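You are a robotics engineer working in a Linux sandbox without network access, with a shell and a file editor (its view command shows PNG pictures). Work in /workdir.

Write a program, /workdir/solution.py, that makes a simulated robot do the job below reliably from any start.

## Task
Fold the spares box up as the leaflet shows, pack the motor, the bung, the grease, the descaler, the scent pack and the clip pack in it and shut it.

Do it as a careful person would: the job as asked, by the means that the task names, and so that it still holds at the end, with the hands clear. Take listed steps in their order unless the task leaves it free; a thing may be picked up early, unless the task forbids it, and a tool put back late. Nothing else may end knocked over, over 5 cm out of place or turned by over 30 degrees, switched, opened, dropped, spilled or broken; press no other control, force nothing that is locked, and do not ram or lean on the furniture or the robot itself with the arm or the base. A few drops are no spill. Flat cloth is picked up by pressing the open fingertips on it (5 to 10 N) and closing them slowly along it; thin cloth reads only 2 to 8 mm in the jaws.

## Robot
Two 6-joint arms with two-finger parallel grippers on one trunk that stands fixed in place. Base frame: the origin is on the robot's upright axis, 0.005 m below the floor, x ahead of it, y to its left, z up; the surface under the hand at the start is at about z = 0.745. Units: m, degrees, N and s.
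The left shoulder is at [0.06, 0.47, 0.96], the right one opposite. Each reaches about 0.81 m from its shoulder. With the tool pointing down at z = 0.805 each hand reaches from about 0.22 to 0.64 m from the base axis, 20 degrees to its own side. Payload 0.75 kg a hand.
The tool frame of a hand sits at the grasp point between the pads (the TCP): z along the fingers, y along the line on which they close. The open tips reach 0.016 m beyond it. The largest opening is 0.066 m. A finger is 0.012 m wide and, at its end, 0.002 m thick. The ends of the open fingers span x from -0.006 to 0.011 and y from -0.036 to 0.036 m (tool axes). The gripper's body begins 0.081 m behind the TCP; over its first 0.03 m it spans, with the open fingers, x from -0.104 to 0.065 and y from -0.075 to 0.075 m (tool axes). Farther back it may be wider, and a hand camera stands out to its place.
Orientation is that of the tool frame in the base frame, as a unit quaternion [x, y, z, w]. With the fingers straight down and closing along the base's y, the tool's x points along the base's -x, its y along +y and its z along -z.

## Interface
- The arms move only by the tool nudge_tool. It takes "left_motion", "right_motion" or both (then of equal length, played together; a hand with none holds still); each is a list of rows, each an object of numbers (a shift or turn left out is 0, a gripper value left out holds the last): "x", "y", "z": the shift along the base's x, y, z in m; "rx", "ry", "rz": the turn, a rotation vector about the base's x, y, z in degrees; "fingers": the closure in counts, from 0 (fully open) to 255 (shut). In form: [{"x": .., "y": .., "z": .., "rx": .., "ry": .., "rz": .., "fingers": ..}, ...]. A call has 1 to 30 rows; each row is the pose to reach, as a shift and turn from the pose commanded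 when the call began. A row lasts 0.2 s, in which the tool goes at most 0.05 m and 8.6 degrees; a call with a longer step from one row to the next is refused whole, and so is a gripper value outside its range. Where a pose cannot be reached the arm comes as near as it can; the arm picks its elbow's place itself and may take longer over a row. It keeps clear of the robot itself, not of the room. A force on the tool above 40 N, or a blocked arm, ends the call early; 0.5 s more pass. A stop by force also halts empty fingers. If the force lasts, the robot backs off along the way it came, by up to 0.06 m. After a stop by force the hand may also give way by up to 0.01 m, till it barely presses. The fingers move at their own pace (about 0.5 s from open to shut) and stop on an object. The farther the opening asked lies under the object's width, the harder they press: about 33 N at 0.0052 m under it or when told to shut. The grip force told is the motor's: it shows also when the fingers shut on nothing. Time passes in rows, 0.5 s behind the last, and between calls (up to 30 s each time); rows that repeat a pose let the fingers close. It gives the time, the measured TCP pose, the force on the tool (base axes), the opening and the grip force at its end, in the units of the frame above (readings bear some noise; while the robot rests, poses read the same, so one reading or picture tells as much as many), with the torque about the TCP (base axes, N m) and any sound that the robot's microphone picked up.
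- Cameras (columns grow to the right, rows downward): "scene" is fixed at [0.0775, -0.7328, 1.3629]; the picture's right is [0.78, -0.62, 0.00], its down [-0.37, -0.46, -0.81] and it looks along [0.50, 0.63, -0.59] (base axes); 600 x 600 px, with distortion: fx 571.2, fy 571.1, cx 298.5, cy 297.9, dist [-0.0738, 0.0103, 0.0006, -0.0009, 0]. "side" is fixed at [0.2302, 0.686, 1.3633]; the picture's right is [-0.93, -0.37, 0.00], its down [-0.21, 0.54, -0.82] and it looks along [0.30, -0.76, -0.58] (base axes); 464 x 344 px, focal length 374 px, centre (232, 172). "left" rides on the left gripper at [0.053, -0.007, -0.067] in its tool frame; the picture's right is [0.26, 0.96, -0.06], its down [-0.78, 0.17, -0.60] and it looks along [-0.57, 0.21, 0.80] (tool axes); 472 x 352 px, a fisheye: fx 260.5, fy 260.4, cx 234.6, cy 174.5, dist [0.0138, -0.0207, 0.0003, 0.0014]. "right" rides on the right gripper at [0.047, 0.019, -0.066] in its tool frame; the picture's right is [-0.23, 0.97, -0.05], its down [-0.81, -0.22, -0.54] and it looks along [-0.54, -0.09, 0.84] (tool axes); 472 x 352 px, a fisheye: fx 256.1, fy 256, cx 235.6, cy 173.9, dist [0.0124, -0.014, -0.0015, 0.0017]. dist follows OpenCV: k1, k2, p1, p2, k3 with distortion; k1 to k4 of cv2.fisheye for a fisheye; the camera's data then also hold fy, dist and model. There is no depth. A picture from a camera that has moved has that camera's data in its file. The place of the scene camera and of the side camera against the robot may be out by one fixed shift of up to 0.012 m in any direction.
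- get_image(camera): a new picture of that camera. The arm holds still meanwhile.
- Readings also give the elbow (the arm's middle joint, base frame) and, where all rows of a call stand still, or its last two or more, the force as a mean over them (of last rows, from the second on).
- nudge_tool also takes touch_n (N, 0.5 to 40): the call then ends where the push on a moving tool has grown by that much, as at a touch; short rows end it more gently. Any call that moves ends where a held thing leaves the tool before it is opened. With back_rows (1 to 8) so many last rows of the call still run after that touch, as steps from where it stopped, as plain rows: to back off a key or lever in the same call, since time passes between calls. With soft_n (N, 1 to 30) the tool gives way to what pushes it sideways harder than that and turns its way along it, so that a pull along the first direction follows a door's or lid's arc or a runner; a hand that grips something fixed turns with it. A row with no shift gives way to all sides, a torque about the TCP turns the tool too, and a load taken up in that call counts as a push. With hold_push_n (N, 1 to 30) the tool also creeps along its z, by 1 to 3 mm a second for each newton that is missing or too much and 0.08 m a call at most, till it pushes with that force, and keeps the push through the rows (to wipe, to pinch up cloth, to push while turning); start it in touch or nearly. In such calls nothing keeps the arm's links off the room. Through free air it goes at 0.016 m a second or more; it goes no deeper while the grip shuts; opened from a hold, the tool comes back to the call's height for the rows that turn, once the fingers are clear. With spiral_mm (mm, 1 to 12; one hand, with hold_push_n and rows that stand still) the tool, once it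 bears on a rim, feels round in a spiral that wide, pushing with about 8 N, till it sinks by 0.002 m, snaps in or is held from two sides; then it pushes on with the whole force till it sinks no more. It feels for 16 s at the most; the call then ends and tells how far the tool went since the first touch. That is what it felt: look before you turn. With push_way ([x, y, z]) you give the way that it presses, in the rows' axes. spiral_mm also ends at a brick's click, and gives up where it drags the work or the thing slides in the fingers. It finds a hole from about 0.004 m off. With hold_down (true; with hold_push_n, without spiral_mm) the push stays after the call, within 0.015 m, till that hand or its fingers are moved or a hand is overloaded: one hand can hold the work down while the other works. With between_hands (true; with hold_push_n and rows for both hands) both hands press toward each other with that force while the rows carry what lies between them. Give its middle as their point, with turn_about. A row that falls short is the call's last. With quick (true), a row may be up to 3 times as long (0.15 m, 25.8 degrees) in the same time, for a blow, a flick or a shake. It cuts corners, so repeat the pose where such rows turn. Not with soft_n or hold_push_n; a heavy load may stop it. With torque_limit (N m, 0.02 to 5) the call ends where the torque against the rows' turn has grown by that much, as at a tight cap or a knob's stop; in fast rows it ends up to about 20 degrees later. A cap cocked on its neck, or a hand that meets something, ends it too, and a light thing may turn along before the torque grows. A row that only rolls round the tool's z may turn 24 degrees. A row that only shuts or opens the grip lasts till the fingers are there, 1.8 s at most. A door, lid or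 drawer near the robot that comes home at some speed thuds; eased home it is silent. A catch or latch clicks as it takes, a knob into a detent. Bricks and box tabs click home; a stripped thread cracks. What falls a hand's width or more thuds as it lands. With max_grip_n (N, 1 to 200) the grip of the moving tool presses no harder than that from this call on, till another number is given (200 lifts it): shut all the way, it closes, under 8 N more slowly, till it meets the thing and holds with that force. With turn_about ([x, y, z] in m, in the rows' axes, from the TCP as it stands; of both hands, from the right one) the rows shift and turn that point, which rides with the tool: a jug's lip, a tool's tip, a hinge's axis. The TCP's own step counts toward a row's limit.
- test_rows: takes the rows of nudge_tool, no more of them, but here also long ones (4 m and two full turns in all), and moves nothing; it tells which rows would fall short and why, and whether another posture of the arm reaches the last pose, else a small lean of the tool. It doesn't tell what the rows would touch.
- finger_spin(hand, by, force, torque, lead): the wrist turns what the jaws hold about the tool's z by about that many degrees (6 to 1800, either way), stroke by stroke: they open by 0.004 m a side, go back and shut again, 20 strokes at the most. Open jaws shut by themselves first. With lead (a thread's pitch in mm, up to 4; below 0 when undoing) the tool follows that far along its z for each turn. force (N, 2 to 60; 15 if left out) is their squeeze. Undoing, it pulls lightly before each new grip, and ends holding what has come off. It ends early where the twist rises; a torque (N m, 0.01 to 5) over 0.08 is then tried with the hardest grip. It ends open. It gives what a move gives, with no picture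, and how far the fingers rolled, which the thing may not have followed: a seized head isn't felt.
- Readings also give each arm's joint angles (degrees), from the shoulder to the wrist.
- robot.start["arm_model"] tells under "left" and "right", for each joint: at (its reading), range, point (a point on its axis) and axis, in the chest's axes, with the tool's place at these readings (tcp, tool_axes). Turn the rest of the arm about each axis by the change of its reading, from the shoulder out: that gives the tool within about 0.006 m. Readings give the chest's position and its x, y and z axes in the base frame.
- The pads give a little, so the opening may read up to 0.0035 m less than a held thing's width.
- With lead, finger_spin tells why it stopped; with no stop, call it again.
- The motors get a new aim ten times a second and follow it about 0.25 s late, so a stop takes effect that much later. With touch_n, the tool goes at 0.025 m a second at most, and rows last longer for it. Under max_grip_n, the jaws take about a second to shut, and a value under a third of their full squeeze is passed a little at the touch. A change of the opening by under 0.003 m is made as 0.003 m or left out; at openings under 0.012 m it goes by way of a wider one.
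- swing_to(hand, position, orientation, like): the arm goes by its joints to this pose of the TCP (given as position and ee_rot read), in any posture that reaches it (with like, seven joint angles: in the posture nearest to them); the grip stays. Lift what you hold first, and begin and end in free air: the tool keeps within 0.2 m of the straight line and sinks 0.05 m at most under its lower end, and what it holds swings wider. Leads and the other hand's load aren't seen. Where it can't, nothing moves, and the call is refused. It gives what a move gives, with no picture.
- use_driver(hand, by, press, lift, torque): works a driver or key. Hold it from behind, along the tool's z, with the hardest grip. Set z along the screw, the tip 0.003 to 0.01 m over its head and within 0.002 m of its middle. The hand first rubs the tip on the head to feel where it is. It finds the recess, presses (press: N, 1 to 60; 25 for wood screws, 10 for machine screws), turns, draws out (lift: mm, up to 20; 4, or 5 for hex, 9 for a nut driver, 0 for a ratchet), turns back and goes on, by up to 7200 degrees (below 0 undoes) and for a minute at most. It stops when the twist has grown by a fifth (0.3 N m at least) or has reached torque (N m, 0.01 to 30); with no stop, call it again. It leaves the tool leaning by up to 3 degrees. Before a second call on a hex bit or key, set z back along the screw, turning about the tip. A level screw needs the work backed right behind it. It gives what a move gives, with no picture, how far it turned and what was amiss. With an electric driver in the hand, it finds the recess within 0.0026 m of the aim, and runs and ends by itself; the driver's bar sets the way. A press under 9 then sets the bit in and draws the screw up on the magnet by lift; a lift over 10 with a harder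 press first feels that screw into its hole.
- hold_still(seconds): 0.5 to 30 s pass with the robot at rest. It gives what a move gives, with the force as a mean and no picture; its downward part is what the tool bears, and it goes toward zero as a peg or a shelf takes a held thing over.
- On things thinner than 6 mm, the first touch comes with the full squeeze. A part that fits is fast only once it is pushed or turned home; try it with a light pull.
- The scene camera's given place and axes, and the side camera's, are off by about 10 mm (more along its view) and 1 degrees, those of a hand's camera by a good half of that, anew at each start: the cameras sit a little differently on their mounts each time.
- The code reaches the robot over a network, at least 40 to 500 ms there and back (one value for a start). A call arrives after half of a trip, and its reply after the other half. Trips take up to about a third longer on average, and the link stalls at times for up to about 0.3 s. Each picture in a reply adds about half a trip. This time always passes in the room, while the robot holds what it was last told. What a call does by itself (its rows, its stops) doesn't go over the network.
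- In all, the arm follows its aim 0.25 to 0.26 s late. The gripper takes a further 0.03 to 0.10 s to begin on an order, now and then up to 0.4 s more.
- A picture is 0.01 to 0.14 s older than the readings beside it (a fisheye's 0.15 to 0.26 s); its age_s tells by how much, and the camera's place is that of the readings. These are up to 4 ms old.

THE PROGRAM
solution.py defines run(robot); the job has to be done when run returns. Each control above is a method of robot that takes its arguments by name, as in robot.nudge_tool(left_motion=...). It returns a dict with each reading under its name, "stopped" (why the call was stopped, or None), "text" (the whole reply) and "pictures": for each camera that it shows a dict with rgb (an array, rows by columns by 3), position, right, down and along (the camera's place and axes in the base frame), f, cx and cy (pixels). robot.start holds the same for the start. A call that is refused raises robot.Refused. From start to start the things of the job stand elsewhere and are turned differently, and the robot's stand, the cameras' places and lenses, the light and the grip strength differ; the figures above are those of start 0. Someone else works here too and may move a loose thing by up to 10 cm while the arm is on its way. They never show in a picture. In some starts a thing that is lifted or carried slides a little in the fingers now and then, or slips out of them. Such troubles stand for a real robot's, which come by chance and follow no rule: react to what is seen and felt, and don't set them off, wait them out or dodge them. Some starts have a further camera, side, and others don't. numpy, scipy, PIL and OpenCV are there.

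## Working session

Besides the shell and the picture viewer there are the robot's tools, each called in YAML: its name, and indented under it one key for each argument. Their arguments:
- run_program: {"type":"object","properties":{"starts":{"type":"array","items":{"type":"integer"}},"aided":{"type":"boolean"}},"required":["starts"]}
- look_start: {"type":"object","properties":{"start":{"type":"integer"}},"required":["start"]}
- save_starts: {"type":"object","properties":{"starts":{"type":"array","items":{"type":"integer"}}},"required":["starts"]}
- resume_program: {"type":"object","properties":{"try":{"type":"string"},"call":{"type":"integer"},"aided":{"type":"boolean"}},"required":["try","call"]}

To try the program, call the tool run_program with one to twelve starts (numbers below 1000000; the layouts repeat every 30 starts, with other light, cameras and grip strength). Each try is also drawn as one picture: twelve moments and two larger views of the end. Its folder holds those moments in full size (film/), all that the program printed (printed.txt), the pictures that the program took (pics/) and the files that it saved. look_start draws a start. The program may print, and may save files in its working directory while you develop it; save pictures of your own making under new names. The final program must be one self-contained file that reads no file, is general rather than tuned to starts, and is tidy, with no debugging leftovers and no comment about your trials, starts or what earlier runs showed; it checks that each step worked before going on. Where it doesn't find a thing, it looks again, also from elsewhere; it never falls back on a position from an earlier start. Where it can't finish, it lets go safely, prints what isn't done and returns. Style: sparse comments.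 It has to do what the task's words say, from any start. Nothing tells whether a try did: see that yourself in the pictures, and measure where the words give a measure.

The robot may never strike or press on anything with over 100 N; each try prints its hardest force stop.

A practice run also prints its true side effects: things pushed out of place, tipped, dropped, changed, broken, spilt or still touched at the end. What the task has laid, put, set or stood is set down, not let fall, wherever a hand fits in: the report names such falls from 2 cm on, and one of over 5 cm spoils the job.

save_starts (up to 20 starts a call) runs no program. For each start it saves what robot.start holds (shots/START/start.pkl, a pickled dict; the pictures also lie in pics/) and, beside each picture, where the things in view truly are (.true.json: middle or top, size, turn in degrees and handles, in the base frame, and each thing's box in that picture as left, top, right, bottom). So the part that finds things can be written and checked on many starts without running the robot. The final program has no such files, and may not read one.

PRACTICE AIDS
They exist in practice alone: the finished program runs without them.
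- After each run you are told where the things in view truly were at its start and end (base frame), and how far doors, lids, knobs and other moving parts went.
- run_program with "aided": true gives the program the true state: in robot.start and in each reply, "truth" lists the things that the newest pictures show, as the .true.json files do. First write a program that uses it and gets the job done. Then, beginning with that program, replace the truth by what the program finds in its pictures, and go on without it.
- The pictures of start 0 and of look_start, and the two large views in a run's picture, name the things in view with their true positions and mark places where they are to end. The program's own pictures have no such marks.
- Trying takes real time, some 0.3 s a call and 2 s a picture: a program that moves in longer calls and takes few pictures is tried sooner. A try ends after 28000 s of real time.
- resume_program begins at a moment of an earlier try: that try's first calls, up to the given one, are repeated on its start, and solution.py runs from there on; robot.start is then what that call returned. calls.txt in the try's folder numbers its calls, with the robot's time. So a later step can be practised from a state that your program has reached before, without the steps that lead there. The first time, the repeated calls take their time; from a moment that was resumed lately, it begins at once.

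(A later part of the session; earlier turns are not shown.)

```bash
cd /workdir && cat src/f_plan.py src/i_strokes.py
```

```text
FINGER_BALLS = np.array([
    (0, 1, 14, 1), (6, 1, 14, 1), (-1, 3, 7, 2.5), (7, 3, 7, 2.5), (-3, 4, -1, 3.5), (8, 4, -1, 3.5),
    (-6, 6, -10, 5), (9, 6, -10, 5), (-10, 9, -21, 6.5), (12, 9, -21, 6.5), (-14, 11, -33, 8), (15, 11, -33, 8),
    (-20, 14, -47, 9), (21, 14, -47, 9), (-10, 16, -63, 13), (10, 16, -63, 13)]) * MM
BODY_BALLS = np.array(
    [(x, y, -85, 16) for x in (-9, 9) for y in (-62, -37, -12, 12, 37, 62)]
    + [(52, -12, -78, 13), (52, 12, -78, 13), (32, 0, -82, 14), (-92, -10, -112, 20), (-92, 10, -112, 20),
       (-60, 0, -121, 18), (-15, 0, -115, 30), (0, 0, -155, 32), (0, 0, -200, 42)]) * MM
FOREARM_BALLS = np.linspace(0, 0.85, 6)
COMFORT = np.r_[np.tile(5 * MM - 0.08 * FINGER_BALLS[:, 2], 2), [12 * MM] * (len(BODY_BALLS) + len(FOREARM_BALLS))]
STAND_FRONT, STAND_TOP = 0.18, 0.85


def hand_balls(opening):
    finger = FINGER_BALLS + [0, opening / 2, 0, 0]
    return np.vstack([finger, finger * [1, -1, 1, 1], BODY_BALLS])


def finger_edges(finger, opening):
    """Tip corners and edge directions of the finger on the +y or -y side, or of both as one (0)."""
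    flanks = [(finger, 0, 0.087), (finger, 2 * MM, 0.4)] if finger else [(-1, 2 * MM, 0.4), (1, 2 * MM, 0.4)]
    corners = [(TIP[0] + x * 5 * MM, s * (opening / 2 + y), 16 * MM) for x in (-1, 1) for s, y, _ in flanks]
    return np.array(corners), np.array([(0.35 * x, s * slope, -1) for x in (-1, 1) for s, _, slope in flanks])


def arm_balls(arm, route, opening):
    """Centres (..., balls, 3) and radii of spheres that cover the hand and the forearm."""
    balls = hand_balls(opening)
    tool, points, _ = chain(arm.hand, np.asarray(route) + arm.errors[5:11])
    forearm = points[..., 2:3, :] + FOREARM_BALLS[:, None] * (points[..., 3:4, :] - points[..., 2:3, :])
    centres = np.concatenate([apply(tool, balls[:, :3]), forearm], -2)
    return apply(arm.base(arm.errors), centres), np.r_[balls[:, 3], [0.04] * len(FOREARM_BALLS)]


def block_distance(points, low, high):
    d = np.maximum(low - points, points - high)
    outside = np.maximum(d, 0)
    return (np.sqrt(np.einsum("...i,...i", outside, outside))
            + np.minimum(np.maximum(np.maximum(d[..., 0], d[..., 1]), d[..., 2]), 0))


class Scene:
    """What is known of the table and the things on it."""

    def __init__(self):
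        self.box = None
        self.angles = dict.fromkeys(PANELS, 0.0)
        self.table = NOMINAL_TABLE
        self.blocks = {}

    def crease(self, name, angles=None):
        """Frame of a panel's crease: x out along the unfolded panel, y its inner normal, z the axis."""
        parent = panel_frames({**self.angles, **(angles or {})})[PANELS[name][0]]
        return self.box @ parent @ CREASES[name]

    def gaps(self, centres, radii, angles=None, touched=(), finger=0):
        """Distance of each sphere from the nearest obstacle; the finger may meet what is touched."""
        blocks = {"table": (np.eye(4), [-9, -9, 0], [9, 9, self.table]),
                  "stand": (np.eye(4), [-1, -1, 0], [STAND_FRONT, 1, STAND_TOP]), **self.blocks}
        if self.box is not None:
            frames = panel_frames({**self.angles, **(angles or {})})
            blocks.update({name: (self.box @ frames[name], *SLABS[name]) for name in PANELS})
        exempt = np.zeros(len(radii))
        exempt[len(FINGER_BALLS) * (finger < 0):len(FINGER_BALLS) * (2 - (finger > 0))] = 1
        nearest = np.ones(centres.shape[:-1])
        for name, (pose, low, high) in blocks.items():
            distance = block_distance(apply(inv(pose), centres.reshape(-1, 3)), low, high).reshape(nearest.shape)
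            nearest = np.minimum(nearest, distance + exempt * (name in touched))
        return nearest - radii


def ball_gaps(centres, radii, others, other_radii):
    other_radii = np.broadcast_to(other_radii, others.shape[:-1]).ravel()
    others = others.reshape(-1, 3)
    squares = (centres ** 2).sum(-1)[..., None] + (others ** 2).sum(-1) - 2 * centres @ others.T
    return (np.sqrt(np.maximum(squares, 0)) - other_radii).min(-1) - radii


def joint_line(arm, a, b, step=0.02, turn=5.5):
    move = np.abs(b - a)
    count = int(np.ceil(max(np.degrees(move).max() / turn, apart(arm.tool(a), arm.tool(b))[0] / step, 1)))
    while True:
        line = np.linspace(a, b, count + 1)
        poses = chain(arm.hand, line)[0]
        excess = (np.transpose(apart(poses[:-1], poses[1:])) / [1.4 * step, 1.15 * turn]).max()
        if excess <= 1:
            return line[1:]
        count = int(np.ceil(count * excess))


class Mover(Rig):
    """Moves through free air that keep clear of the scene and of the other arm."""

    def __init__(self, robot):
        super().__init__(robot)
        self.scene = Scene()
        self.random = np.random.default_rng(0)

    def clearance(self, arm, route, opening):
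        balls, other = arm_balls(arm, route, opening), self.other(arm)
        return np.minimum(self.scene.gaps(*balls),
                          ball_gaps(*balls, *arm_balls(other, other.q, other.opening)) - 8 * MM).min(-1)

    def reachable(self, arm, point):
        """The orientations with which the fingertips can be brought to a point."""
        return ORIENTATIONS[posture_margin(*arm.solve(frame(ORIENTATIONS, point - ORIENTATIONS @ TIP))) > -0.4]

    def choose(self, arm, paths, merit, opening, states=None, touched=(), finger=0, avoid=None, floor=-np.inf):
        """Index and score of the best of many paths (paths, steps, 4, 4); states are the folds at each step."""
        def bonus(margin):
            return np.where(margin > 0, -2 * (1 - np.minimum(margin, 1)) ** 2, -np.inf)

        q, spare = arm.solve(paths, arm.solve(paths[:, paths.shape[1] // 2])[0][:, None])
        scores = merit + bonus(posture_margin(q, spare).min(1)) - 0.1 * (q[..., 3] ** 2).max(1)
        order = np.argsort(-scores)
        best = None, floor
        for first in range(0, min(len(order), 4000), 100):
            batch = order[first:first + 100]
            batch = batch[scores[batch] > best[1]]
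            room = np.ones(len(batch))
            for k in range(paths.shape[1]):
                if len(batch):
                    balls = arm_balls(arm, q[batch, k], np.broadcast_to(opening, paths.shape[1])[k])
                    gaps = self.scene.gaps(*balls, states and states[k], touched, finger)
                    if avoid:
                        gaps = np.minimum(gaps, (ball_gaps(*balls, *avoid) - 12 * MM) * COMFORT / (25 * MM))
                    room = np.minimum(room, (gaps / COMFORT).min(1))
                    batch, room = (v[scores[batch] + bonus(room) > best[1]] for v in (batch, room))
            if len(batch):
                rated = scores[batch] + bonus(room)
                best = batch[rated.argmax()], rated.max()
        return best

    def _detours(self, arm, goal):
        def moved(q, up, back):
            T = arm.tool(q)
            wrist = T[:3, 3] - T[:3, 2] * WRIST - arm.shoulder
            shifted = wrist + EZ * up - unit(wrist * [1, 1, 0]) * back
            shifted *= min(1, 0.595 / np.linalg.norm(shifted))
            raised = arm.solve(frame(T[:3, :3], T[:3, 3] + shifted - wrist), q)[0]
            return raised if posture_margin(raised, 1) > 0 else np.r_[raised[:3], q[3:]]

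        yield []
        for up, back in ((0.03, 0), (0.07, 0), (0.07, 0.06), (0.12, 0.03), (0.12, 0.12), (0.2, 0.06), (0.2, 0.18)):
            yield [moved(goal, up, back)]
            yield [moved(arm.q, up, back)]
            yield [moved(arm.q, up, back), moved(goal, up, back)]
        for _ in range(150):
            ends = [moved(q, *self.random.uniform(0, [0.2, 0.15])) for q in (arm.q, goal)]
            for q in ends:
                q[0] += self.random.normal(0, 0.12)
            middle = moved(sum(ends) / 2, *self.random.uniform(0, [0.1, 0.15]))
            yield [ends[0], middle, ends[1]]

    def plan(self, arm, goal, opening, margin=0.018):
        ends = self.clearance(arm, [arm.q, goal], opening)
        places = [arm.tool(q)[:3, 3] for q in (arm.q, goal)]
        best = (-1, None)
        for vias in self._detours(arm, goal):
            if any(posture_margin(q, 1) < -0.3 for q in vias):
                continue
            stops = [arm.q] + vias + [goal]
            route = [q for a, b in zip(stops, stops[1:]) for q in joint_line(arm, a, b)]
            path = arm.tool(np.array(route))[:, :3, 3]
            needed = np.min([np.full(len(route), margin)] + [gap - 3 * MM + 0.2 * np.linalg.norm(path - p, axis=1)
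                                                             for gap, p in zip(ends, places)], 0)
            slack = (self.clearance(arm, route, opening) - needed).min()
            if slack > best[0]:
                best = slack, route
            if slack >= 0:
                break
        if best[0] < -0.01:
            raise Trouble("no clear way for the %s arm" % arm.hand)
        return best[1]

    def travel(self, arm, T, opening=None, exact=False, near=None):
        goal, spare = arm.solve(T, near)
        if posture_margin(goal, spare) < -0.3:
            raise Trouble("a place is out of the %s arm's reach" % arm.hand)
        opening = arm.asked if opening is None else opening
        route = [arm.q] + self.plan(arm, goal, max(opening, arm.opening))
        self.send({arm: arm.aims(route[1:] + route[-1:] * 2)}, None if opening == arm.asked else {arm: [opening]})
        arm.learn_lag((route[-1] - route[max(0, len(route) - 4)]) * arm.way > np.radians(0.7))
        if exact:
            self.settle(arm, T)

    def park(self, arm):
        self.travel(arm, frame(aim(-EZ, rot(EZ, -30 * SIDE[arm.hand]) @ -EX), [0.34, SIDE[arm.hand] * 0.42, 0.98]))
CREASE_MOMENT = 0.75


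def lowest(R, corners):
    """For each orientation, the corner that lies lowest."""
    heights = R[..., 2, :] @ corners.T
    weights = np.exp((heights.min(-1, keepdims=True) - heights) / (0.5 * MM))
    return weights @ corners / weights.sum(-1, keepdims=True)


def placed(R, tool_points, places):
    return frame(R, places - (R @ tool_points[..., None])[..., 0])


def pairs(R, options):
    """Every orientation with every option."""
    options = np.asarray(options, float)
    return np.repeat(R, len(options), 0), np.tile(options, (len(R),) + (1,) * (options.ndim - 1))


def extent(crease, names):
    """Low and high corner of flat panels in the frame of a crease."""
    points = np.vstack([np.insert(PANELS[name][3], 2, 0, 1) for name in names])
    points = apply(inv(CREASES[crease]), points)
    return points.min(0), points.max(0)


def moment(name):
    low, high = extent(name, [name])
    return CREASE_MOMENT * (high[2] - low[2])


def sprung_back(angle):
    return max(0, 0.64 * (angle - 15))


class Stroke:
    """A planned path of one hand."""

    def __init__(self, arm, poses, opening, score, **more):
        self.arm, self.poses, self.opening, self.score = arm, poses, opening, score
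        self.route = arm.solve(poses, arm.solve(poses[len(poses) // 2])[0])[0]
        self.balls = arm_balls(arm, self.route, opening)
        self.__dict__.update(more)


class Folder(Surveyor):
    """Holding the card down, prying panels off the table and bending them."""

    def standing(self, arm):
        return arm_balls(arm, arm.q, arm.opening)

    def begin(self, stroke, exact=False):
        self.travel(stroke.arm, stroke.poses[0], stroke.opening, exact, stroke.route[0])

    def plan_hold(self, arm, spots, strokes=()):
        """Fingertips on one of the spots of the bottom, clear of the other hand's strokes."""
        spots = np.insert(np.array(spots, float), 2, HALF_CARD, 1) * MM
        R = self.reachable(arm, apply(self.scene.box, spots.mean(0)))
        R, spots = pairs(R[R[:, 2, 2] < -0.6], spots)
        down = placed(R, lowest(R, finger_edges(0, 0)[0]), apply(self.scene.box, spots))
        merit = R[:, 2, 2] - 8 * np.linalg.norm(spots - spots[0], axis=1)
        states = [{}] + [state for stroke in strokes for state in stroke.states[::-2]]
        avoid = (np.vstack([s.balls[0] for s in strokes]), strokes[0].balls[1]) if strokes else None
        i, score = self.choose(arm, np.stack([frame(None, EZ * 0.015) @ down] + [down] * len(states), 1), merit, 0,
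                               [{}] + states, ("table", "bottom"), 0, avoid)
        return i is not None and Stroke(arm, np.array([frame(None, EZ * 0.015) @ down[i], down[i]]), 0, score)

    def hold(self, stroke, force):
        self.let_go()
        self.begin(stroke)
        self.follow(stroke.arm, stroke.poses[1:], step=0.006, rest=0)
        self.lean(stroke.arm, -EZ * force, 0.3)
        self.brace = stroke.arm, stroke.arm.told

    def let_go(self):
        if self.brace:
            arm, self.brace = self.brace[0], None
            self.follow(arm, [arm.tool(), frame(None, EZ * 0.015) @ arm.tool()], rest=0)

    def plan_pry(self, arm, name, rim, spots, angle, avoid=None):
        """One finger presses on the cut edge of the flat panel rim and carries it round the crease."""
        H, length = self.scene.crease(name), extent(name, [rim])[1][0] - 3.1 * MM * (rim == "inner")
        angles = np.linspace(0, angle, 4)
        ring = turned(2, np.radians(angles)) @ [length, -MM, 0]
        steps = np.vstack([[length + 7 * MM, 12 * MM, 0], [length + 7 * MM, -HALF_CARD * MM, 0], ring])
        states = [{name: a} for a in [0, 0, *angles]]
        options = self.reachable(arm, apply(H, [length, 0, np.mean(spots) * MM]))
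        best = None
        for finger in (-1, 1):
            corners, _ = finger_edges(finger, MAX_OPENING)
            face = options @ unit([0, -finger, -0.087]) @ H[:3, :3]
            R, along = pairs(options[(face[:, 0] < -0.7) & (face[:, 1] > 0.1) & (face[:, 1] < 0.55)], spots)
            face = R @ unit([0, -finger, -0.087]) @ H[:3, :3]
            tips = lowest(R, corners[::2])
            places = apply(H, steps + along[:, None, None] * EZ * MM)
            paths = placed(R[:, None], tips[:, None], places)
            edges = (R @ finger_edges(finger, 0)[1][::2].T).transpose(0, 2, 1) @ H[:3, :3]
            ahead = -((R @ (corners[::2].sum(0) - 2 * tips)[..., None])[..., 0] @ H[:3, 0])
            merit = (-6 * (face[:, 1] - 0.27) ** 2 - 3 * face[:, 2] ** 2 - 0.005 * abs(along - spots[0])
                     - 8 * np.maximum(0, 0.1 - edges[..., 0].min(1)) - np.maximum(0, ahead / MM))
            i, score = self.choose(arm, paths, merit, MAX_OPENING, states, ("table", *PANELS), finger, avoid,
                                   best.score if best else -np.inf)
            if i is not None:
                best = Stroke(arm, paths[i], MAX_OPENING, score, name=name, states=states, tip=tips[i], angle=angle,
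                              length=length)
        return best

    def pry(self, stroke, thrust):
        """True if the panel came along."""
        arm, H = stroke.arm, self.scene.crease(stroke.name)
        out = H[:3, 0]
        self.begin(stroke, exact=True)
        self.follow(arm, [frame(None, -EZ * MM) @ stroke.poses[1]], step=0.005, rest=0)
        self.lean(arm, -3 * EZ)
        level = frame(None, EZ * (apply(arm.tool(), stroke.tip) - apply(stroke.poses[2], stroke.tip)))
        self.follow(arm, [level @ stroke.poses[2]] * 2, [-3 * EZ - 1.5 * out, -3 * EZ - 0.7 * thrust * out], step=0.003, rest=0)
        self.lean(arm, -2 * EZ - thrust * out)
        start = apply(arm.tool(), stroke.tip)
        if (start - apply(stroke.poses[2], stroke.tip)) @ out < -0.02:
            return False
        turns = H[:3, :3] @ turned(2, np.radians(np.r_[1, 2, 4, 7, np.linspace(10, stroke.angle, 6)]))
        places = start + stroke.length * (turns[:, :, 0] - out)
        forces = turns[:, :, 1] * moment(stroke.name) / stroke.length
        forces[:4] -= np.outer([3, 2, 1, 0.5], EZ)
        forces -= turns[:, :, 0] * thrust * (1 + 0.7 * turns[:, 2:, 0])
        poses = placed(stroke.poses[2, :3, :3], stroke.tip, places)
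        self.follow(arm, poses, forces, step=stroke.length / 14)
        worked = np.linalg.norm(apply(arm.tool(), stroke.tip) - places[-1]) < 0.015
        print("pry", stroke.name, (apply(arm.tool(), stroke.tip) - places[-1]) @ turns[-1] / MM,
              (start - apply(stroke.poses[2], stroke.tip)) @ H[:3, :3] / MM)
        self.follow(arm, [poses[-2], poses[-3], frame(None, turns[-3, :, 0] * 0.012) @ poses[-3]],
                    [forces[-2] / 2, 0 * EZ, 0 * EZ])
        self.scene.angles[stroke.name] = sprung_back(stroke.angle)
        return worked

    def plan_wedge(self, arm, ear, angle, avoid=None):
        """One finger slides in under a raised ear as far as the side wall, and lifts that."""
        name = PANELS[ear][0]
        H = self.scene.crease(name)
        end = extent(name, [ear])
        end = np.sign(end[0][2]) * np.sort(np.abs([end[0][2], end[1][2]]))
        inward, floor = -np.sign(end[0]) * EZ, 0.5 * MM
        angles = np.linspace(0, angle, 4)
        under = np.array([40 * MM, floor, end[0]]) + inward * 4 * MM
        before = np.array([30 * MM, floor, end[1]]) - inward * 10 * MM
        steps = np.vstack([before + EY * 0.012, before, turned(2, np.radians(angles)) @ under])
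        states = [{name: a} for a in [0, 0, *angles]]
        options = self.reachable(arm, apply(H, under))
        best = None
        for finger in (-1, 1):
            face = options @ unit([0, -finger, -0.087]) @ H[:3, :3]
            way = options[:, :, 2] @ H[:3, :3]
            usable = (face[:, 1] > 0.7) & (way @ inward > 0.55)
            R, face, way = options[usable], face[usable], way[usable]
            corners = finger_edges(finger, MAX_OPENING)[0]
            tips = corners.mean(0) + R[:, 2] * (R[:, 2] @ (corners - corners.mean(0)).T).min(1)[:, None]
            paths = placed(R[:, None], tips[:, None], apply(H, steps))
            merit = 4 * (face[:, 1] - 1) - 3 * way[:, 0] ** 2
            i, score = self.choose(arm, paths, merit, MAX_OPENING, states, ("table", *PANELS), finger, avoid,
                                   best.score if best else -np.inf)
            if i is not None:
                best = Stroke(arm, paths[i], MAX_OPENING, score, name=name, states=states, tip=tips[i], angle=angle,
                              normals=(H[:3, :3] @ turned(2, np.radians(angles)))[:, :, 1])
        return best

    def wedge(self, stroke):
        arm = stroke.arm
        self.begin(stroke, exact=True)
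        self.follow(arm, stroke.poses[1:3], step=0.005, rest=0)
        self.follow(arm, stroke.poses[3:], stroke.normals[1:] * moment(stroke.name) / 0.036, step=0.004)
        print("wedge", (apply(arm.tool(), stroke.tip) - apply(stroke.poses[-1], stroke.tip)) / MM)
        out = frame(None, (stroke.poses[1] - stroke.poses[2])[:3, 3])
        self.follow(arm, [stroke.poses[-2], stroke.poses[-3], out @ stroke.poses[-3]])
        self.scene.angles[stroke.name] = sprung_back(stroke.angle)

    def plan_pinch(self, arm, name, panels, spots, angles, opening, avoid=None):
        """The jaws take a panel by its faces at a spot (radius, place along the crease) and turn it."""
        lean = np.radians(np.arange(-75, 76, 5))
        grips = np.array([aim([-np.cos(a), 0, np.sin(a)], [s * np.sin(a), 0, s * np.cos(a)]) for a in lean for s in (-1, 1)])
        grips, at = pairs(grips, np.insert(np.array(spots, float) * MM, 1, 0, 1))
        turns = self.scene.crease(name) @ frame(turned(2, np.radians([angles[0], angles[0], *angles])))
        paths = turns @ frame(grips, at)[:, None]
        paths[:, 0] = paths[:, 0] @ frame(None, -0.04 * EZ)
        states = [{}, {}] + [{name: a} for a in angles]
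        merit = -0.5 * grips[:, 2, 2] ** 2 - 10 * np.linalg.norm(at - at[0], axis=1)
        i, score = self.choose(arm, paths, merit, [opening] * 2 + [3 * MM] * len(angles), states, panels, 0, avoid)
        return i is not None and Stroke(arm, paths[i], opening, score, name=name, states=states, angles=angles)

    def plan_sweep(self, arm, name, panels, spots, angle, avoid=None, lead=12 * MM, fingers=(0, -1, 1)):
        """A finger pushes on the outer face of panels, at a spot (radius, place along the crease)."""
        H, (low, high) = self.scene.crease(name), extent(name, panels)
        spots = np.array(spots, float) * MM
        start = self.scene.angles[name]
        angles = np.r_[start, start, np.linspace(start, angle, max(3, int((angle - start) / 22) + 2))]
        frames = H @ frame(turned(2, np.radians(angles)))
        states = [{name: a} for a in angles]
        options = self.reachable(arm, apply(frames[len(angles) // 2 + 1], np.insert(spots.mean(0), 1, 0)))
        if abs(H[2, 2]) > 0.7:
            options = options[abs(options[:, :, 2] @ H[:3, 2]) > 0.8]
        best = None
        for finger in fingers:
            opening = MAX_OPENING * abs(finger)
            corners, edges = finger_edges(finger, opening)
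            R, at = pairs(options, spots)
            local = frames[:, :3, :3].transpose(0, 2, 1) @ R[:, None]
            ends = (corners - corners.mean(0)) @ local.transpose(0, 1, 3, 2) + np.insert(at, 1, 0, 1)[:, None, None]
            ways = edges @ local.transpose(0, 1, 3, 2)
            runs = ((np.where(ways > 0, high, low) - ends) / (ways + 1e-9))[..., ::2].min(-1).clip(0, 0.07)
            back = (ends[..., 1] + np.maximum(ways[..., 1], 0) * runs).max(-1)
            slant = (back - ends[..., 1].max(-1)) / np.minimum(high[::2] - at, at - low[::2] + [1, 0]).min(1)[:, None]
            places = np.stack(np.broadcast_arrays(at[:, :1], -back - HALF_CARD * MM, at[:, 1:]), -1)
            places[:, :2, 1] -= lead
            places = np.einsum("kij,nkj->nki", frames[:, :3, :3], places) + H[:3, 3]
            floor = self.scene.table + 2 * MM - (R[:, 2] @ (corners - corners.mean(0)).T).min(1)
            cramped = np.maximum(0, floor - places[:, 1, 2]) / lead
            places[:, :2, 2] += cramped[:, None] * lead
            places[:, 0] += unit(frames[0, :3, 0] * [1, 1, 0]) * 0.018 if frames[0, 2, 1] > 0.6 else -R[:, :, 2] * 0.02
            paths = placed(R[:, None], corners.mean(0), places)
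            merit = np.where(cramped < 0.9, -0.6 * slant[:, 2] ** 2 - 0.6 * slant[:, -1] ** 2 - 3 * abs(H[2, 2]) * (slant[:, 2:5] ** 2).mean(1) - cramped ** 2, -np.inf)
            i, score = self.choose(arm, paths, merit - 0.1 * abs(finger), opening, states, ("table", *panels), finger,
                                   avoid, best.score if best else -np.inf)
            if i is not None:
                best = Stroke(arm, paths[i], opening, score, name=name, states=states, tip=corners.mean(0),
                              angles=angles, radius=at[i, 0], normals=frames[:, :3, 1], finger=finger, slant=slant[i])
        return best

    def sweep(self, stroke, dwell=0, rest=None):
        """Bend, let the crease set, and ease off; gives the angle that was reached."""
        arm, angles = stroke.arm, stroke.angles
        forces = stroke.normals * moment(stroke.name) / stroke.radius * np.clip((angles - angles[0]) / 25, 0, 1)[:, None]
        self.begin(stroke)
        self.follow(arm, stroke.poses[1:], forces[1:], step=0.007)
        for _ in range(3):
            short = (apply(stroke.poses[-1], stroke.tip) - apply(arm.tool(), stroke.tip)) @ stroke.normals[-1]
            reached = angles[-1] - np.degrees(short / stroke.radius)
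            print("sweep", stroke.name, round(reached), arm.push)
            if reached > angles[-1] - 3:
                break
            self.follow(arm, stroke.poses[-1:], arm.push + stroke.normals[-1] * min(1, short / 0.006))
        if dwell:
            self.wait(dwell)
        self.scene.angles[stroke.name] = reached
        return reached

    def ease_off(self, stroke):
        rest = sprung_back(self.scene.angles[stroke.name])
        last = max(2, int(np.searchsorted(stroke.angles, rest)) - 1)
        away = frame(None, -stroke.normals[last] * 0.004 - stroke.poses[last, :3, 2] * 0.015) @ stroke.poses[last]
        self.follow(stroke.arm, [*stroke.poses[-2:last - 1:-1], away])
        self.scene.angles[stroke.name] = rest
```

```bash
cd /workdir && cat dev/roll.py dev/e14.py dev/e12.py dev/e11.py dev/tools.py dev/harness.py dev/dry.py dev/mont.py dev/build.sh
```

```text
def plan_roll(job, arm, x=0, avoid=None):
    H = job.scene.crease('front'); a0 = job.scene.angles['front']
    way = lambda a: turned(2, np.radians(a))
    keys = [(a0 - 12, 0, 40, 60), (a0, 0, 38, 60), (70, 0, 33, 60), (90, 0, 28, 60), (90, 30, 25, 60), (90, 60, 22, 60), (90, 90, 18, 56),
            (90, 110, 8, 47), (90, 130, 0, 39), (90, 150, 0, 29), (90, 165, 0, 20), (90, 180, 0, 10)]
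    best = None
    for side in (-1, 1):
        poses = []
        for a, f, t, w in keys:
            tip = (way(a) @ [51, 0, 0] + way(a + f / 2) @ [6.6, 0, 0] + way(a + f) @ [36, -1.6 - 2 * (f < 100), 0] + [0, 0, -x]) * MM
            z, c = way(-90 - t)[:, 0], way(180 - t)[:, 0]
            poses.append(H @ frame(aim(z, side * EZ), tip - c * w / 2 * MM - z * 16 * MM))
        states = [{'front': max(a, a0), 'rim': f / 2, 'inner': f / 2} for a, f, _, _ in keys]
        w = np.array([k[3] for k in keys]) * MM
        i, score = job.choose(arm, np.array([poses]), np.zeros(1), w, states, ('front', 'rim', 'inner', ('front ear', 1), ('front ear', -1)), 0, avoid)
        if i is not None and (not best or score > best.score):
            F = [H[:3, :3] @ (way(a + min(f, 70))[:, 1] * (0 if a <= a0 else 1.5 if f == 0 else 3.2)) for a, f, _, _ in keys]
            best = Stroke(arm, np.array(poses), w[0], score, name='roll', states=states, openings=w, forces=np.array(F), keys=keys)
    return best


def roll(job, st, stops=(3, 5, 6, 7, 9, 10)):
    job.begin(st); k0 = 1
    for k in stops:
        job.follow(st.arm, st.poses[k0:k + 1], st.forces[k0:k + 1], step=0.005, opening=st.openings[k0:k + 1]); k0 = k + 1
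        show(job, str(st.keys[k]) + str((st.arm.tool() - st.poses[k])[:3, 3] / MM) + ' %.1f %.0fN' % (st.arm.opening / MM, job.reply.get(st.arm.hand + '_gripper_force', 0)), (st.arm.hand,))
    job.follow(st.arm, st.poses[-1:], st.forces[-1:], step=0.002, opening=0, rest=4)
    show(job, 'shut %.1f' % (st.arm.opening / MM), (st.arm.hand,))
    print([l for n, kw, r in job.robot.log[-12:] for l in r.get('text', '').splitlines() if 'sound' in l or 'click' in l])
    job.follow(st.arm, st.poses[-1:], opening=0.03, rest=3)
    job.follow(st.arm, [frame(None, EZ * 0.06) @ st.poses[-1]])
    show(job, 'free')
def ear(job, arm, n, a):
    s = n[1] * (1 if 'back' in n[0] else -1)
    st = describe(job, job.plan_sweep(arm, n, [n], [(48, s * 108)], a, job.standing(job.other(arm))))
    job.sweep(st); job.ease_off(st)
    show(job, 'ear')


def experiment(robot):
    job, L, R = fix(restore(Folder, robot, '024_start21/ck_136.pkl'))
    for s in (1, -1): ear(job, R, ('front ear', s), 140)
    job.travel(R, frame(aim(-EZ, -EX), [0.38, -0.2, 0.9]))
    plans = [job.plan_sweep(L, ('back ear', s), [('back ear', s)], [(48, s * 108)], 145) for s in (1, -1)]
    job.let_go(); job.travel(L, frame(aim(-EZ, -EX), [0.38, 0.25, 0.9]))
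    job.hold(describe(job, job.plan_hold(R, [(0, -30), (0, -50), (0, -70)], plans)), 15)
    for s in (1, -1): ear(job, L, ('back ear', s), 145)
    job.let_go(); job.travel(R, frame(aim(-EZ, -EX), [0.38, -0.2, 0.9]))
    job.scene.angles['front'] = 46; rl = describe(job, plan_roll(job, R)); job.scene.angles['front'] = 0
    p = describe(job, job.plan_pinch(L, ('side', -1), [('side', -1)], [(40, 0), (40, 20)], [82], 0.04, rl.balls))
    job.begin(p); job.follow(L, p.poses[1:2]); job.fingers(L, 0)
    H = job.scene.crease(('side', 1))
    job.follow(L, [hinge(H[:3, 3], H[:3, 2], -7.5) @ p.poses[1]], step=0.005)
    truth_line(job, ('side', 'right'), 'lifted')
    job.scene.angles['front'] = 9
    st = describe(job, job.plan_sweep(R, 'front', ['front', 'rim', 'inner'], [(90, 50)], 91, job.standing(L)))
    job.begin(st); job.follow(R, st.poses[1:3])
    job.follow(L, p.poses[1:2], -4 * EZ, step=0.005)
    job.follow(R, st.poses[3:], st.normals[3:] * 1.3, step=0.007)
    show(job, 'up')
    job.scene.angles['front'] = 91
    job.ease_off(st)
    show(job, 'free')
    roll(job, describe(job, plan_roll(job, R, 0, job.standing(L))))
def experiment(robot):
    job, L, R = fix(restore(Folder, robot, '020_start21/ck_98.pkl'))
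    group = lambda s: [('side', s), ('front ear', s), ('back ear', s)]
    pinch = lambda s, avoid=None: job.plan_pinch(R, ('side', s), group(s), [(42, s * 80)], [80, 88, 98, 110, 122], MAX_OPENING, avoid)
    plans = [pinch(s) for s in (1, -1)]
    job.hold(describe(job, job.plan_hold(L, [(0, 0), (0, 20), (0, 45), (0, 68)], plans)), 20)
    for s in (-1, 1):
        st = describe(job, job.plan_sweep(R, ('side', s), group(s), [(44, s * 30), (44, s * 60)], 92, job.standing(L)))
        job.sweep(st); job.ease_off(st)
        st = describe(job, pinch(s, job.standing(L)))
        H = job.scene.crease(('side', s)); way = lambda a: H[:3, :3] @ turned(2, np.radians(a))
        out = frame(None, -way(80)[:, 1] * 0.003)
        job.travel(R, out @ st.poses[0], MAX_OPENING, near=st.route[0])
        job.follow(R, out @ st.poses[1:2])
        job.follow(R, st.poses[1:2], opening=0, step=0.002, rest=3)
        show(job, 'pinched %.1f' % (R.opening / MM), ('right',))
        F = moment(('side', s)) / 0.03
        job.follow(R, st.poses[3:], np.outer([0, 0, 0.4, 0.8], way(122)[:, 1] * F), turn=4)
        show(job, 'turned', ('right',))
        end = frame(None, (way(142) - way(122))[:, 0] * 0.028 + way(122)[:, 1] * 0.005) @ st.poses[-1]
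        job.follow(R, [end], way(140)[:, 1] * F, opening=0.014, step=0.004)
        show(job, 'bent', ('right',))
        if s > 0: job.wait(30)
        job.follow(R, st.poses[-2:2:-1], opening=0.03)
        job.follow(R, [st.poses[3] @ frame(None, -0.04 * EZ)])
        show(job, 'free')
    for s, a in ((1, 130), (-1, 155)):
        n = ('front ear', s)
        st = describe(job, job.plan_sweep(R, n, [n], [(40, -s * 128), (32, -s * 128)], a, job.standing(L)))
        job.sweep(st)
        show(job, 'bent', ('right',))
        job.ease_off(st)
        show(job, 'free')
def experiment(robot):
    job, L, R = fix(restore(Folder, robot, '007_start21/ck_cal.pkl'))
    group = lambda s: [('side', s), ('front ear', s), ('back ear', s)]
    plans = [job.plan_wedge(R, ('front ear', s), 55) for s in (1, -1)]
    job.hold(describe(job, job.plan_hold(L, [(0, 0), (0, 20), (0, 45)], plans)), 24)
    for s in (1, -1):
        ear = ('front ear', s)
        st = describe(job, job.plan_pry(R, ear, ear, [-s * 115], 33, job.standing(L)))
        job.pry(st, 4)
        show(job, 'pried')
        st = describe(job, job.plan_wedge(R, ear, 55, job.standing(L)))
        job.wedge(st)
        show(job, 'wedged')
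def describe(job, s):
    if not s: print('   NO PLAN'); return s
    R = job.scene.box[:3, :3].T @ s.poses[-1][:3, :3]; z = R[:, 2]
    az, tilt = np.degrees(np.arctan2(z[1], z[0])), np.degrees(np.arccos(-z[2]))
    r = pointing(az, tilt, 0).T @ R
    print('   plan', s.arm.hand, getattr(s, 'name', 'hold'), 'az %.0f tilt %.0f roll %.0f open %.0f score %.2f' % (az, tilt, np.degrees(np.arctan2(r[1, 0], r[0, 0])), s.opening / MM, s.score),
          apply(inv(job.scene.box) @ s.poses[-1], getattr(s, 'tip', TIP)) / MM, np.degrees(s.route[-1]).round(), getattr(s, 'slant', np.zeros(3))[[2, -1]])
    return s


def where(job, arm, tip=TIP):
    return apply(inv(job.scene.box) @ arm.tool(), tip) / MM


def show(job, tag, cams=('side', 'right')):
    sync_truth(job, truth_line(job, cams, tag))
    checkpoint(job, job.robot.base + job.robot.n, True)


def fix(job):
    for arm in job.arms.values():
        arm.push = getattr(arm, 'push', np.zeros(3))
    job.brace = getattr(job, 'brace', None)
    job.scene.angles = {**dict.fromkeys(PANELS, 0.0), **job.scene.angles}
    return job, job.arms['left'], job.arms['right']
import pickle as _pk, time as _time, traceback as _tb


class Logged:
    def __init__(self, robot):
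        self._r = robot; self.start = robot.start; self.Refused = robot.Refused
        self.log = [('start', {}, self._strip(robot.start))]; self.truth = {}; self.n = 0
        self._note(robot.start)

    def _strip(self, r):
        r = dict(r); r['pictures'] = {c: {k: v for k, v in p.items() if k != 'rgb'} for c, p in r.get('pictures', {}).items()}
        return r

    def _note(self, r):
        if r.get('pictures'):
            self.fresh = {t['name'].replace('spares box ', ''): t for t in r.get('truth') or []}
            self.truth.update(self.fresh)

    def __getattr__(self, name):
        f = getattr(self._r, name)
        def g(**kw):
            self.n += 1
            try:
                r = f(**kw)
            except self.Refused as e:
                self.log.append((name, kw, {'refused': str(e)})); print('REFUSED', self.n, name, e); raise
            self.log.append((name, kw, self._strip(r))); self._note(r)
            return r
        return g


def run(robot):
    r = Logged(robot); t = _time.time()
    np.set_printoptions(precision=1, suppress=True, linewidth=200)
    try:
        experiment(r)
    except Exception:
        print(_tb.format_exc())
    finally:
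        _pk.dump(r.log, open('log.pkl', 'wb'))
        print('real time', round(_time.time() - t))


import sys as _sys, types as _types


def _register():
    m = _sys.modules.setdefault('devstate', _types.ModuleType('devstate'))
    for k, v in list(globals().items()):
        if isinstance(v, type) and v.__module__ in (__name__, 'devstate'):
            v.__module__ = 'devstate'; setattr(m, k, v)


def checkpoint(job, name, quiet=False):
    _register()
    robot = job.robot
    _pk.dump(({k: v for k, v in job.__dict__.items() if k not in ('robot', 'reply')}, robot.base + robot.n), open(f'ck_{name}.pkl', 'wb'))
    if not quiet: print('CHECKPOINT', name, 'call', robot.base + robot.n)


def restore(cls, robot, path):
    _register()
    job = cls.__new__(cls)
    state, robot.base = _pk.load(open('/workdir/runs/' + path, 'rb'))
    job.__dict__.update(state); job.robot = robot; job.reply = robot.start
    return job


Logged.base = 0


def truth_line(job, cams=('scene',), tag=''):
    seen = {}
    for c in cams:
        job.robot.get_image(camera=c); seen.update(job.robot.fresh)
    b = seen.get('spares box')
    B = job.scene.box
    short = lambda k: ''.join(w[0].upper() if i < len(k.split()) - 1 else w for i, w in enumerate(k.split()))
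    print(tag, '#%d' % (job.robot.base + job.robot.n), 'box', b and ((np.array(b['centre']) - B[:3, 3]) * 1000, round(b['yaw'] - np.degrees(np.arctan2(B[1, 0], B[0, 0]))), b['tilt']).__repr__().replace('array', '').replace(' ', ''),
          ' '.join('%s=%.0f' % (short(k), t['now']) for k, t in sorted(seen.items()) if 'now' in t and abs(t['now']) > 0.5))
    return seen


def sync_truth(job, seen, offset=(-0.4, 5.6, 1.4)):
    """Aided only: set the scene from the truth."""
    b = seen.get('spares box')
    if b:
        job.scene.box = frame(rot(EZ, b['yaw'] - 0.7), np.array(b['centre']) - np.array(offset) * MM)
    names = {'front wall': 'front', 'wall top': 'rim', 'inner wall': 'inner', 'back wall': 'back', 'lid': 'lid', 'lid flap': 'flap'}
    for w, s in (('left', -1), ('right', 1)):
        names.update({w + ' side': ('side', s), w + ' front ear': ('front ear', s), w + ' back ear': ('back ear', s), w + ' lid wing': ('wing', s)})
    for k, t in seen.items():
        if k in names: job.scene.angles[names[k]] = t['now']
"""Kinematic dry run of solution.py: the arms go exactly where told (plus modelled lag)."""
import sys, pickle, os, numpy as np
sys.path.insert(0,'/workdir'); os.chdir('/workdir/tmp')
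import solution as S
run, call = sys.argv[1], int(sys.argv[2])
class Fake:
    class Refused(Exception): pass
    def __init__(s):
        s.start = pickle.load(open('/workdir/shots/%d/start.pkl' % (int(run.split('start')[1])%30),'rb'))
    def get_image(s, camera): return {'pictures': {camera: s.start['pictures'].get(camera)}}
    def hold_still(s, seconds): return {}
S.Rig.wait = lambda self, seconds: None
def send(self, aims, openings=None, **o):
    for arm, qs in aims.items():
        Ts=[S.chain(arm.hand,q)[0] for q in [arm.told]+list(qs)]
        st=np.array([S.apart(a,b) for a,b in zip(Ts,Ts[1:])]).max(0)
        if st[0]>0.05 or st[1]>8.6: print('  !! long row', st)
        m=min(S.posture_margin(*S.solve_arm(arm.hand,T,q)) for T,q in zip(Ts[1:],qs))
        if m<0.1: print('  !! posture', arm.hand, round(m,2), np.degrees(qs[-1]))
        arm.told = qs[-1]; arm.q = qs[-1] + arm.lag(qs[-1], arm.way)
        if openings and arm in openings: arm.opening = arm.asked = np.ravel(openings[arm])[-1]
        c,r=S.arm_balls(arm,[arm.q],arm.opening); oth=self.other(arm); c2,r2=S.arm_balls(oth,[oth.q],oth.opening)
        g=S.ball_gaps(c,r,c2[0],r2).min(); g2=self.scene.gaps(c,r)[0,32:].min()
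        if g<0.012 or g2<0.005: print('  !! gaps', arm.hand, round(g*1000), round(g2*1000))
S.Rig.send = send; S.STIFFNESS = S.STIFFNESS * 1e6
S.run(Fake())
import sys,glob,cv2,numpy as np,os
run=sorted(glob.glob('/workdir/runs/'+sys.argv[1]+'*'))[-1]
cams=sys.argv[2].split(',');sl=slice(*[int(x) if x else None for x in sys.argv[3].split(':')]) if len(sys.argv)>3 else slice(None)
n=int(sys.argv[4]) if len(sys.argv)>4 else 4
crop=[int(x) for x in sys.argv[5].split(',')] if len(sys.argv)>5 else None
fs=sorted([f for c in cams for f in glob.glob(f'{run}/pics/*_{c}.png')],key=lambda f:int(os.path.basename(f).split('_')[0]))
fs=[f for f in fs if not os.path.basename(f).startswith('000')][sl]
ims=[]
for f in fs:
    im=cv2.imread(f)
    if crop and ('scene' in f or 'side' in f): im=im[crop[1]:crop[3],crop[0]:crop[2]]
    k=min(400/im.shape[1],300/im.shape[0]);im=cv2.resize(im,None,fx=k,fy=k,interpolation=cv2.INTER_AREA if k<1 else cv2.INTER_CUBIC)[:300,:400]
    o=np.zeros((300,400,3),np.uint8);o[:im.shape[0],:im.shape[1]]=im
    cv2.putText(o,os.path.basename(f)[:-4],(4,14),0,.5,(0,255,255),1);ims.append(o)
while len(ims)%n: ims.append(ims[0]*0)
cv2.imwrite('/workdir/tmp/a.png',np.vstack([np.hstack(ims[i:i+n]) for i in range(0,len(ims),n)]))
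print(run,len(fs))
#!/bin/bash
cd /workdir
for f in src/[a-z]_*.py; do cat $f; printf '\n\n'; done > solution.py
if [ -n "$1" ]; then cat dev/harness.py "$@" >> solution.py; else python3 - <<'P'
s=open('/workdir/solution.py').read().rstrip()+'\n'; open('/workdir/solution.py','w').write(s)
P
fi
python3 -m py_compile solution.py
```

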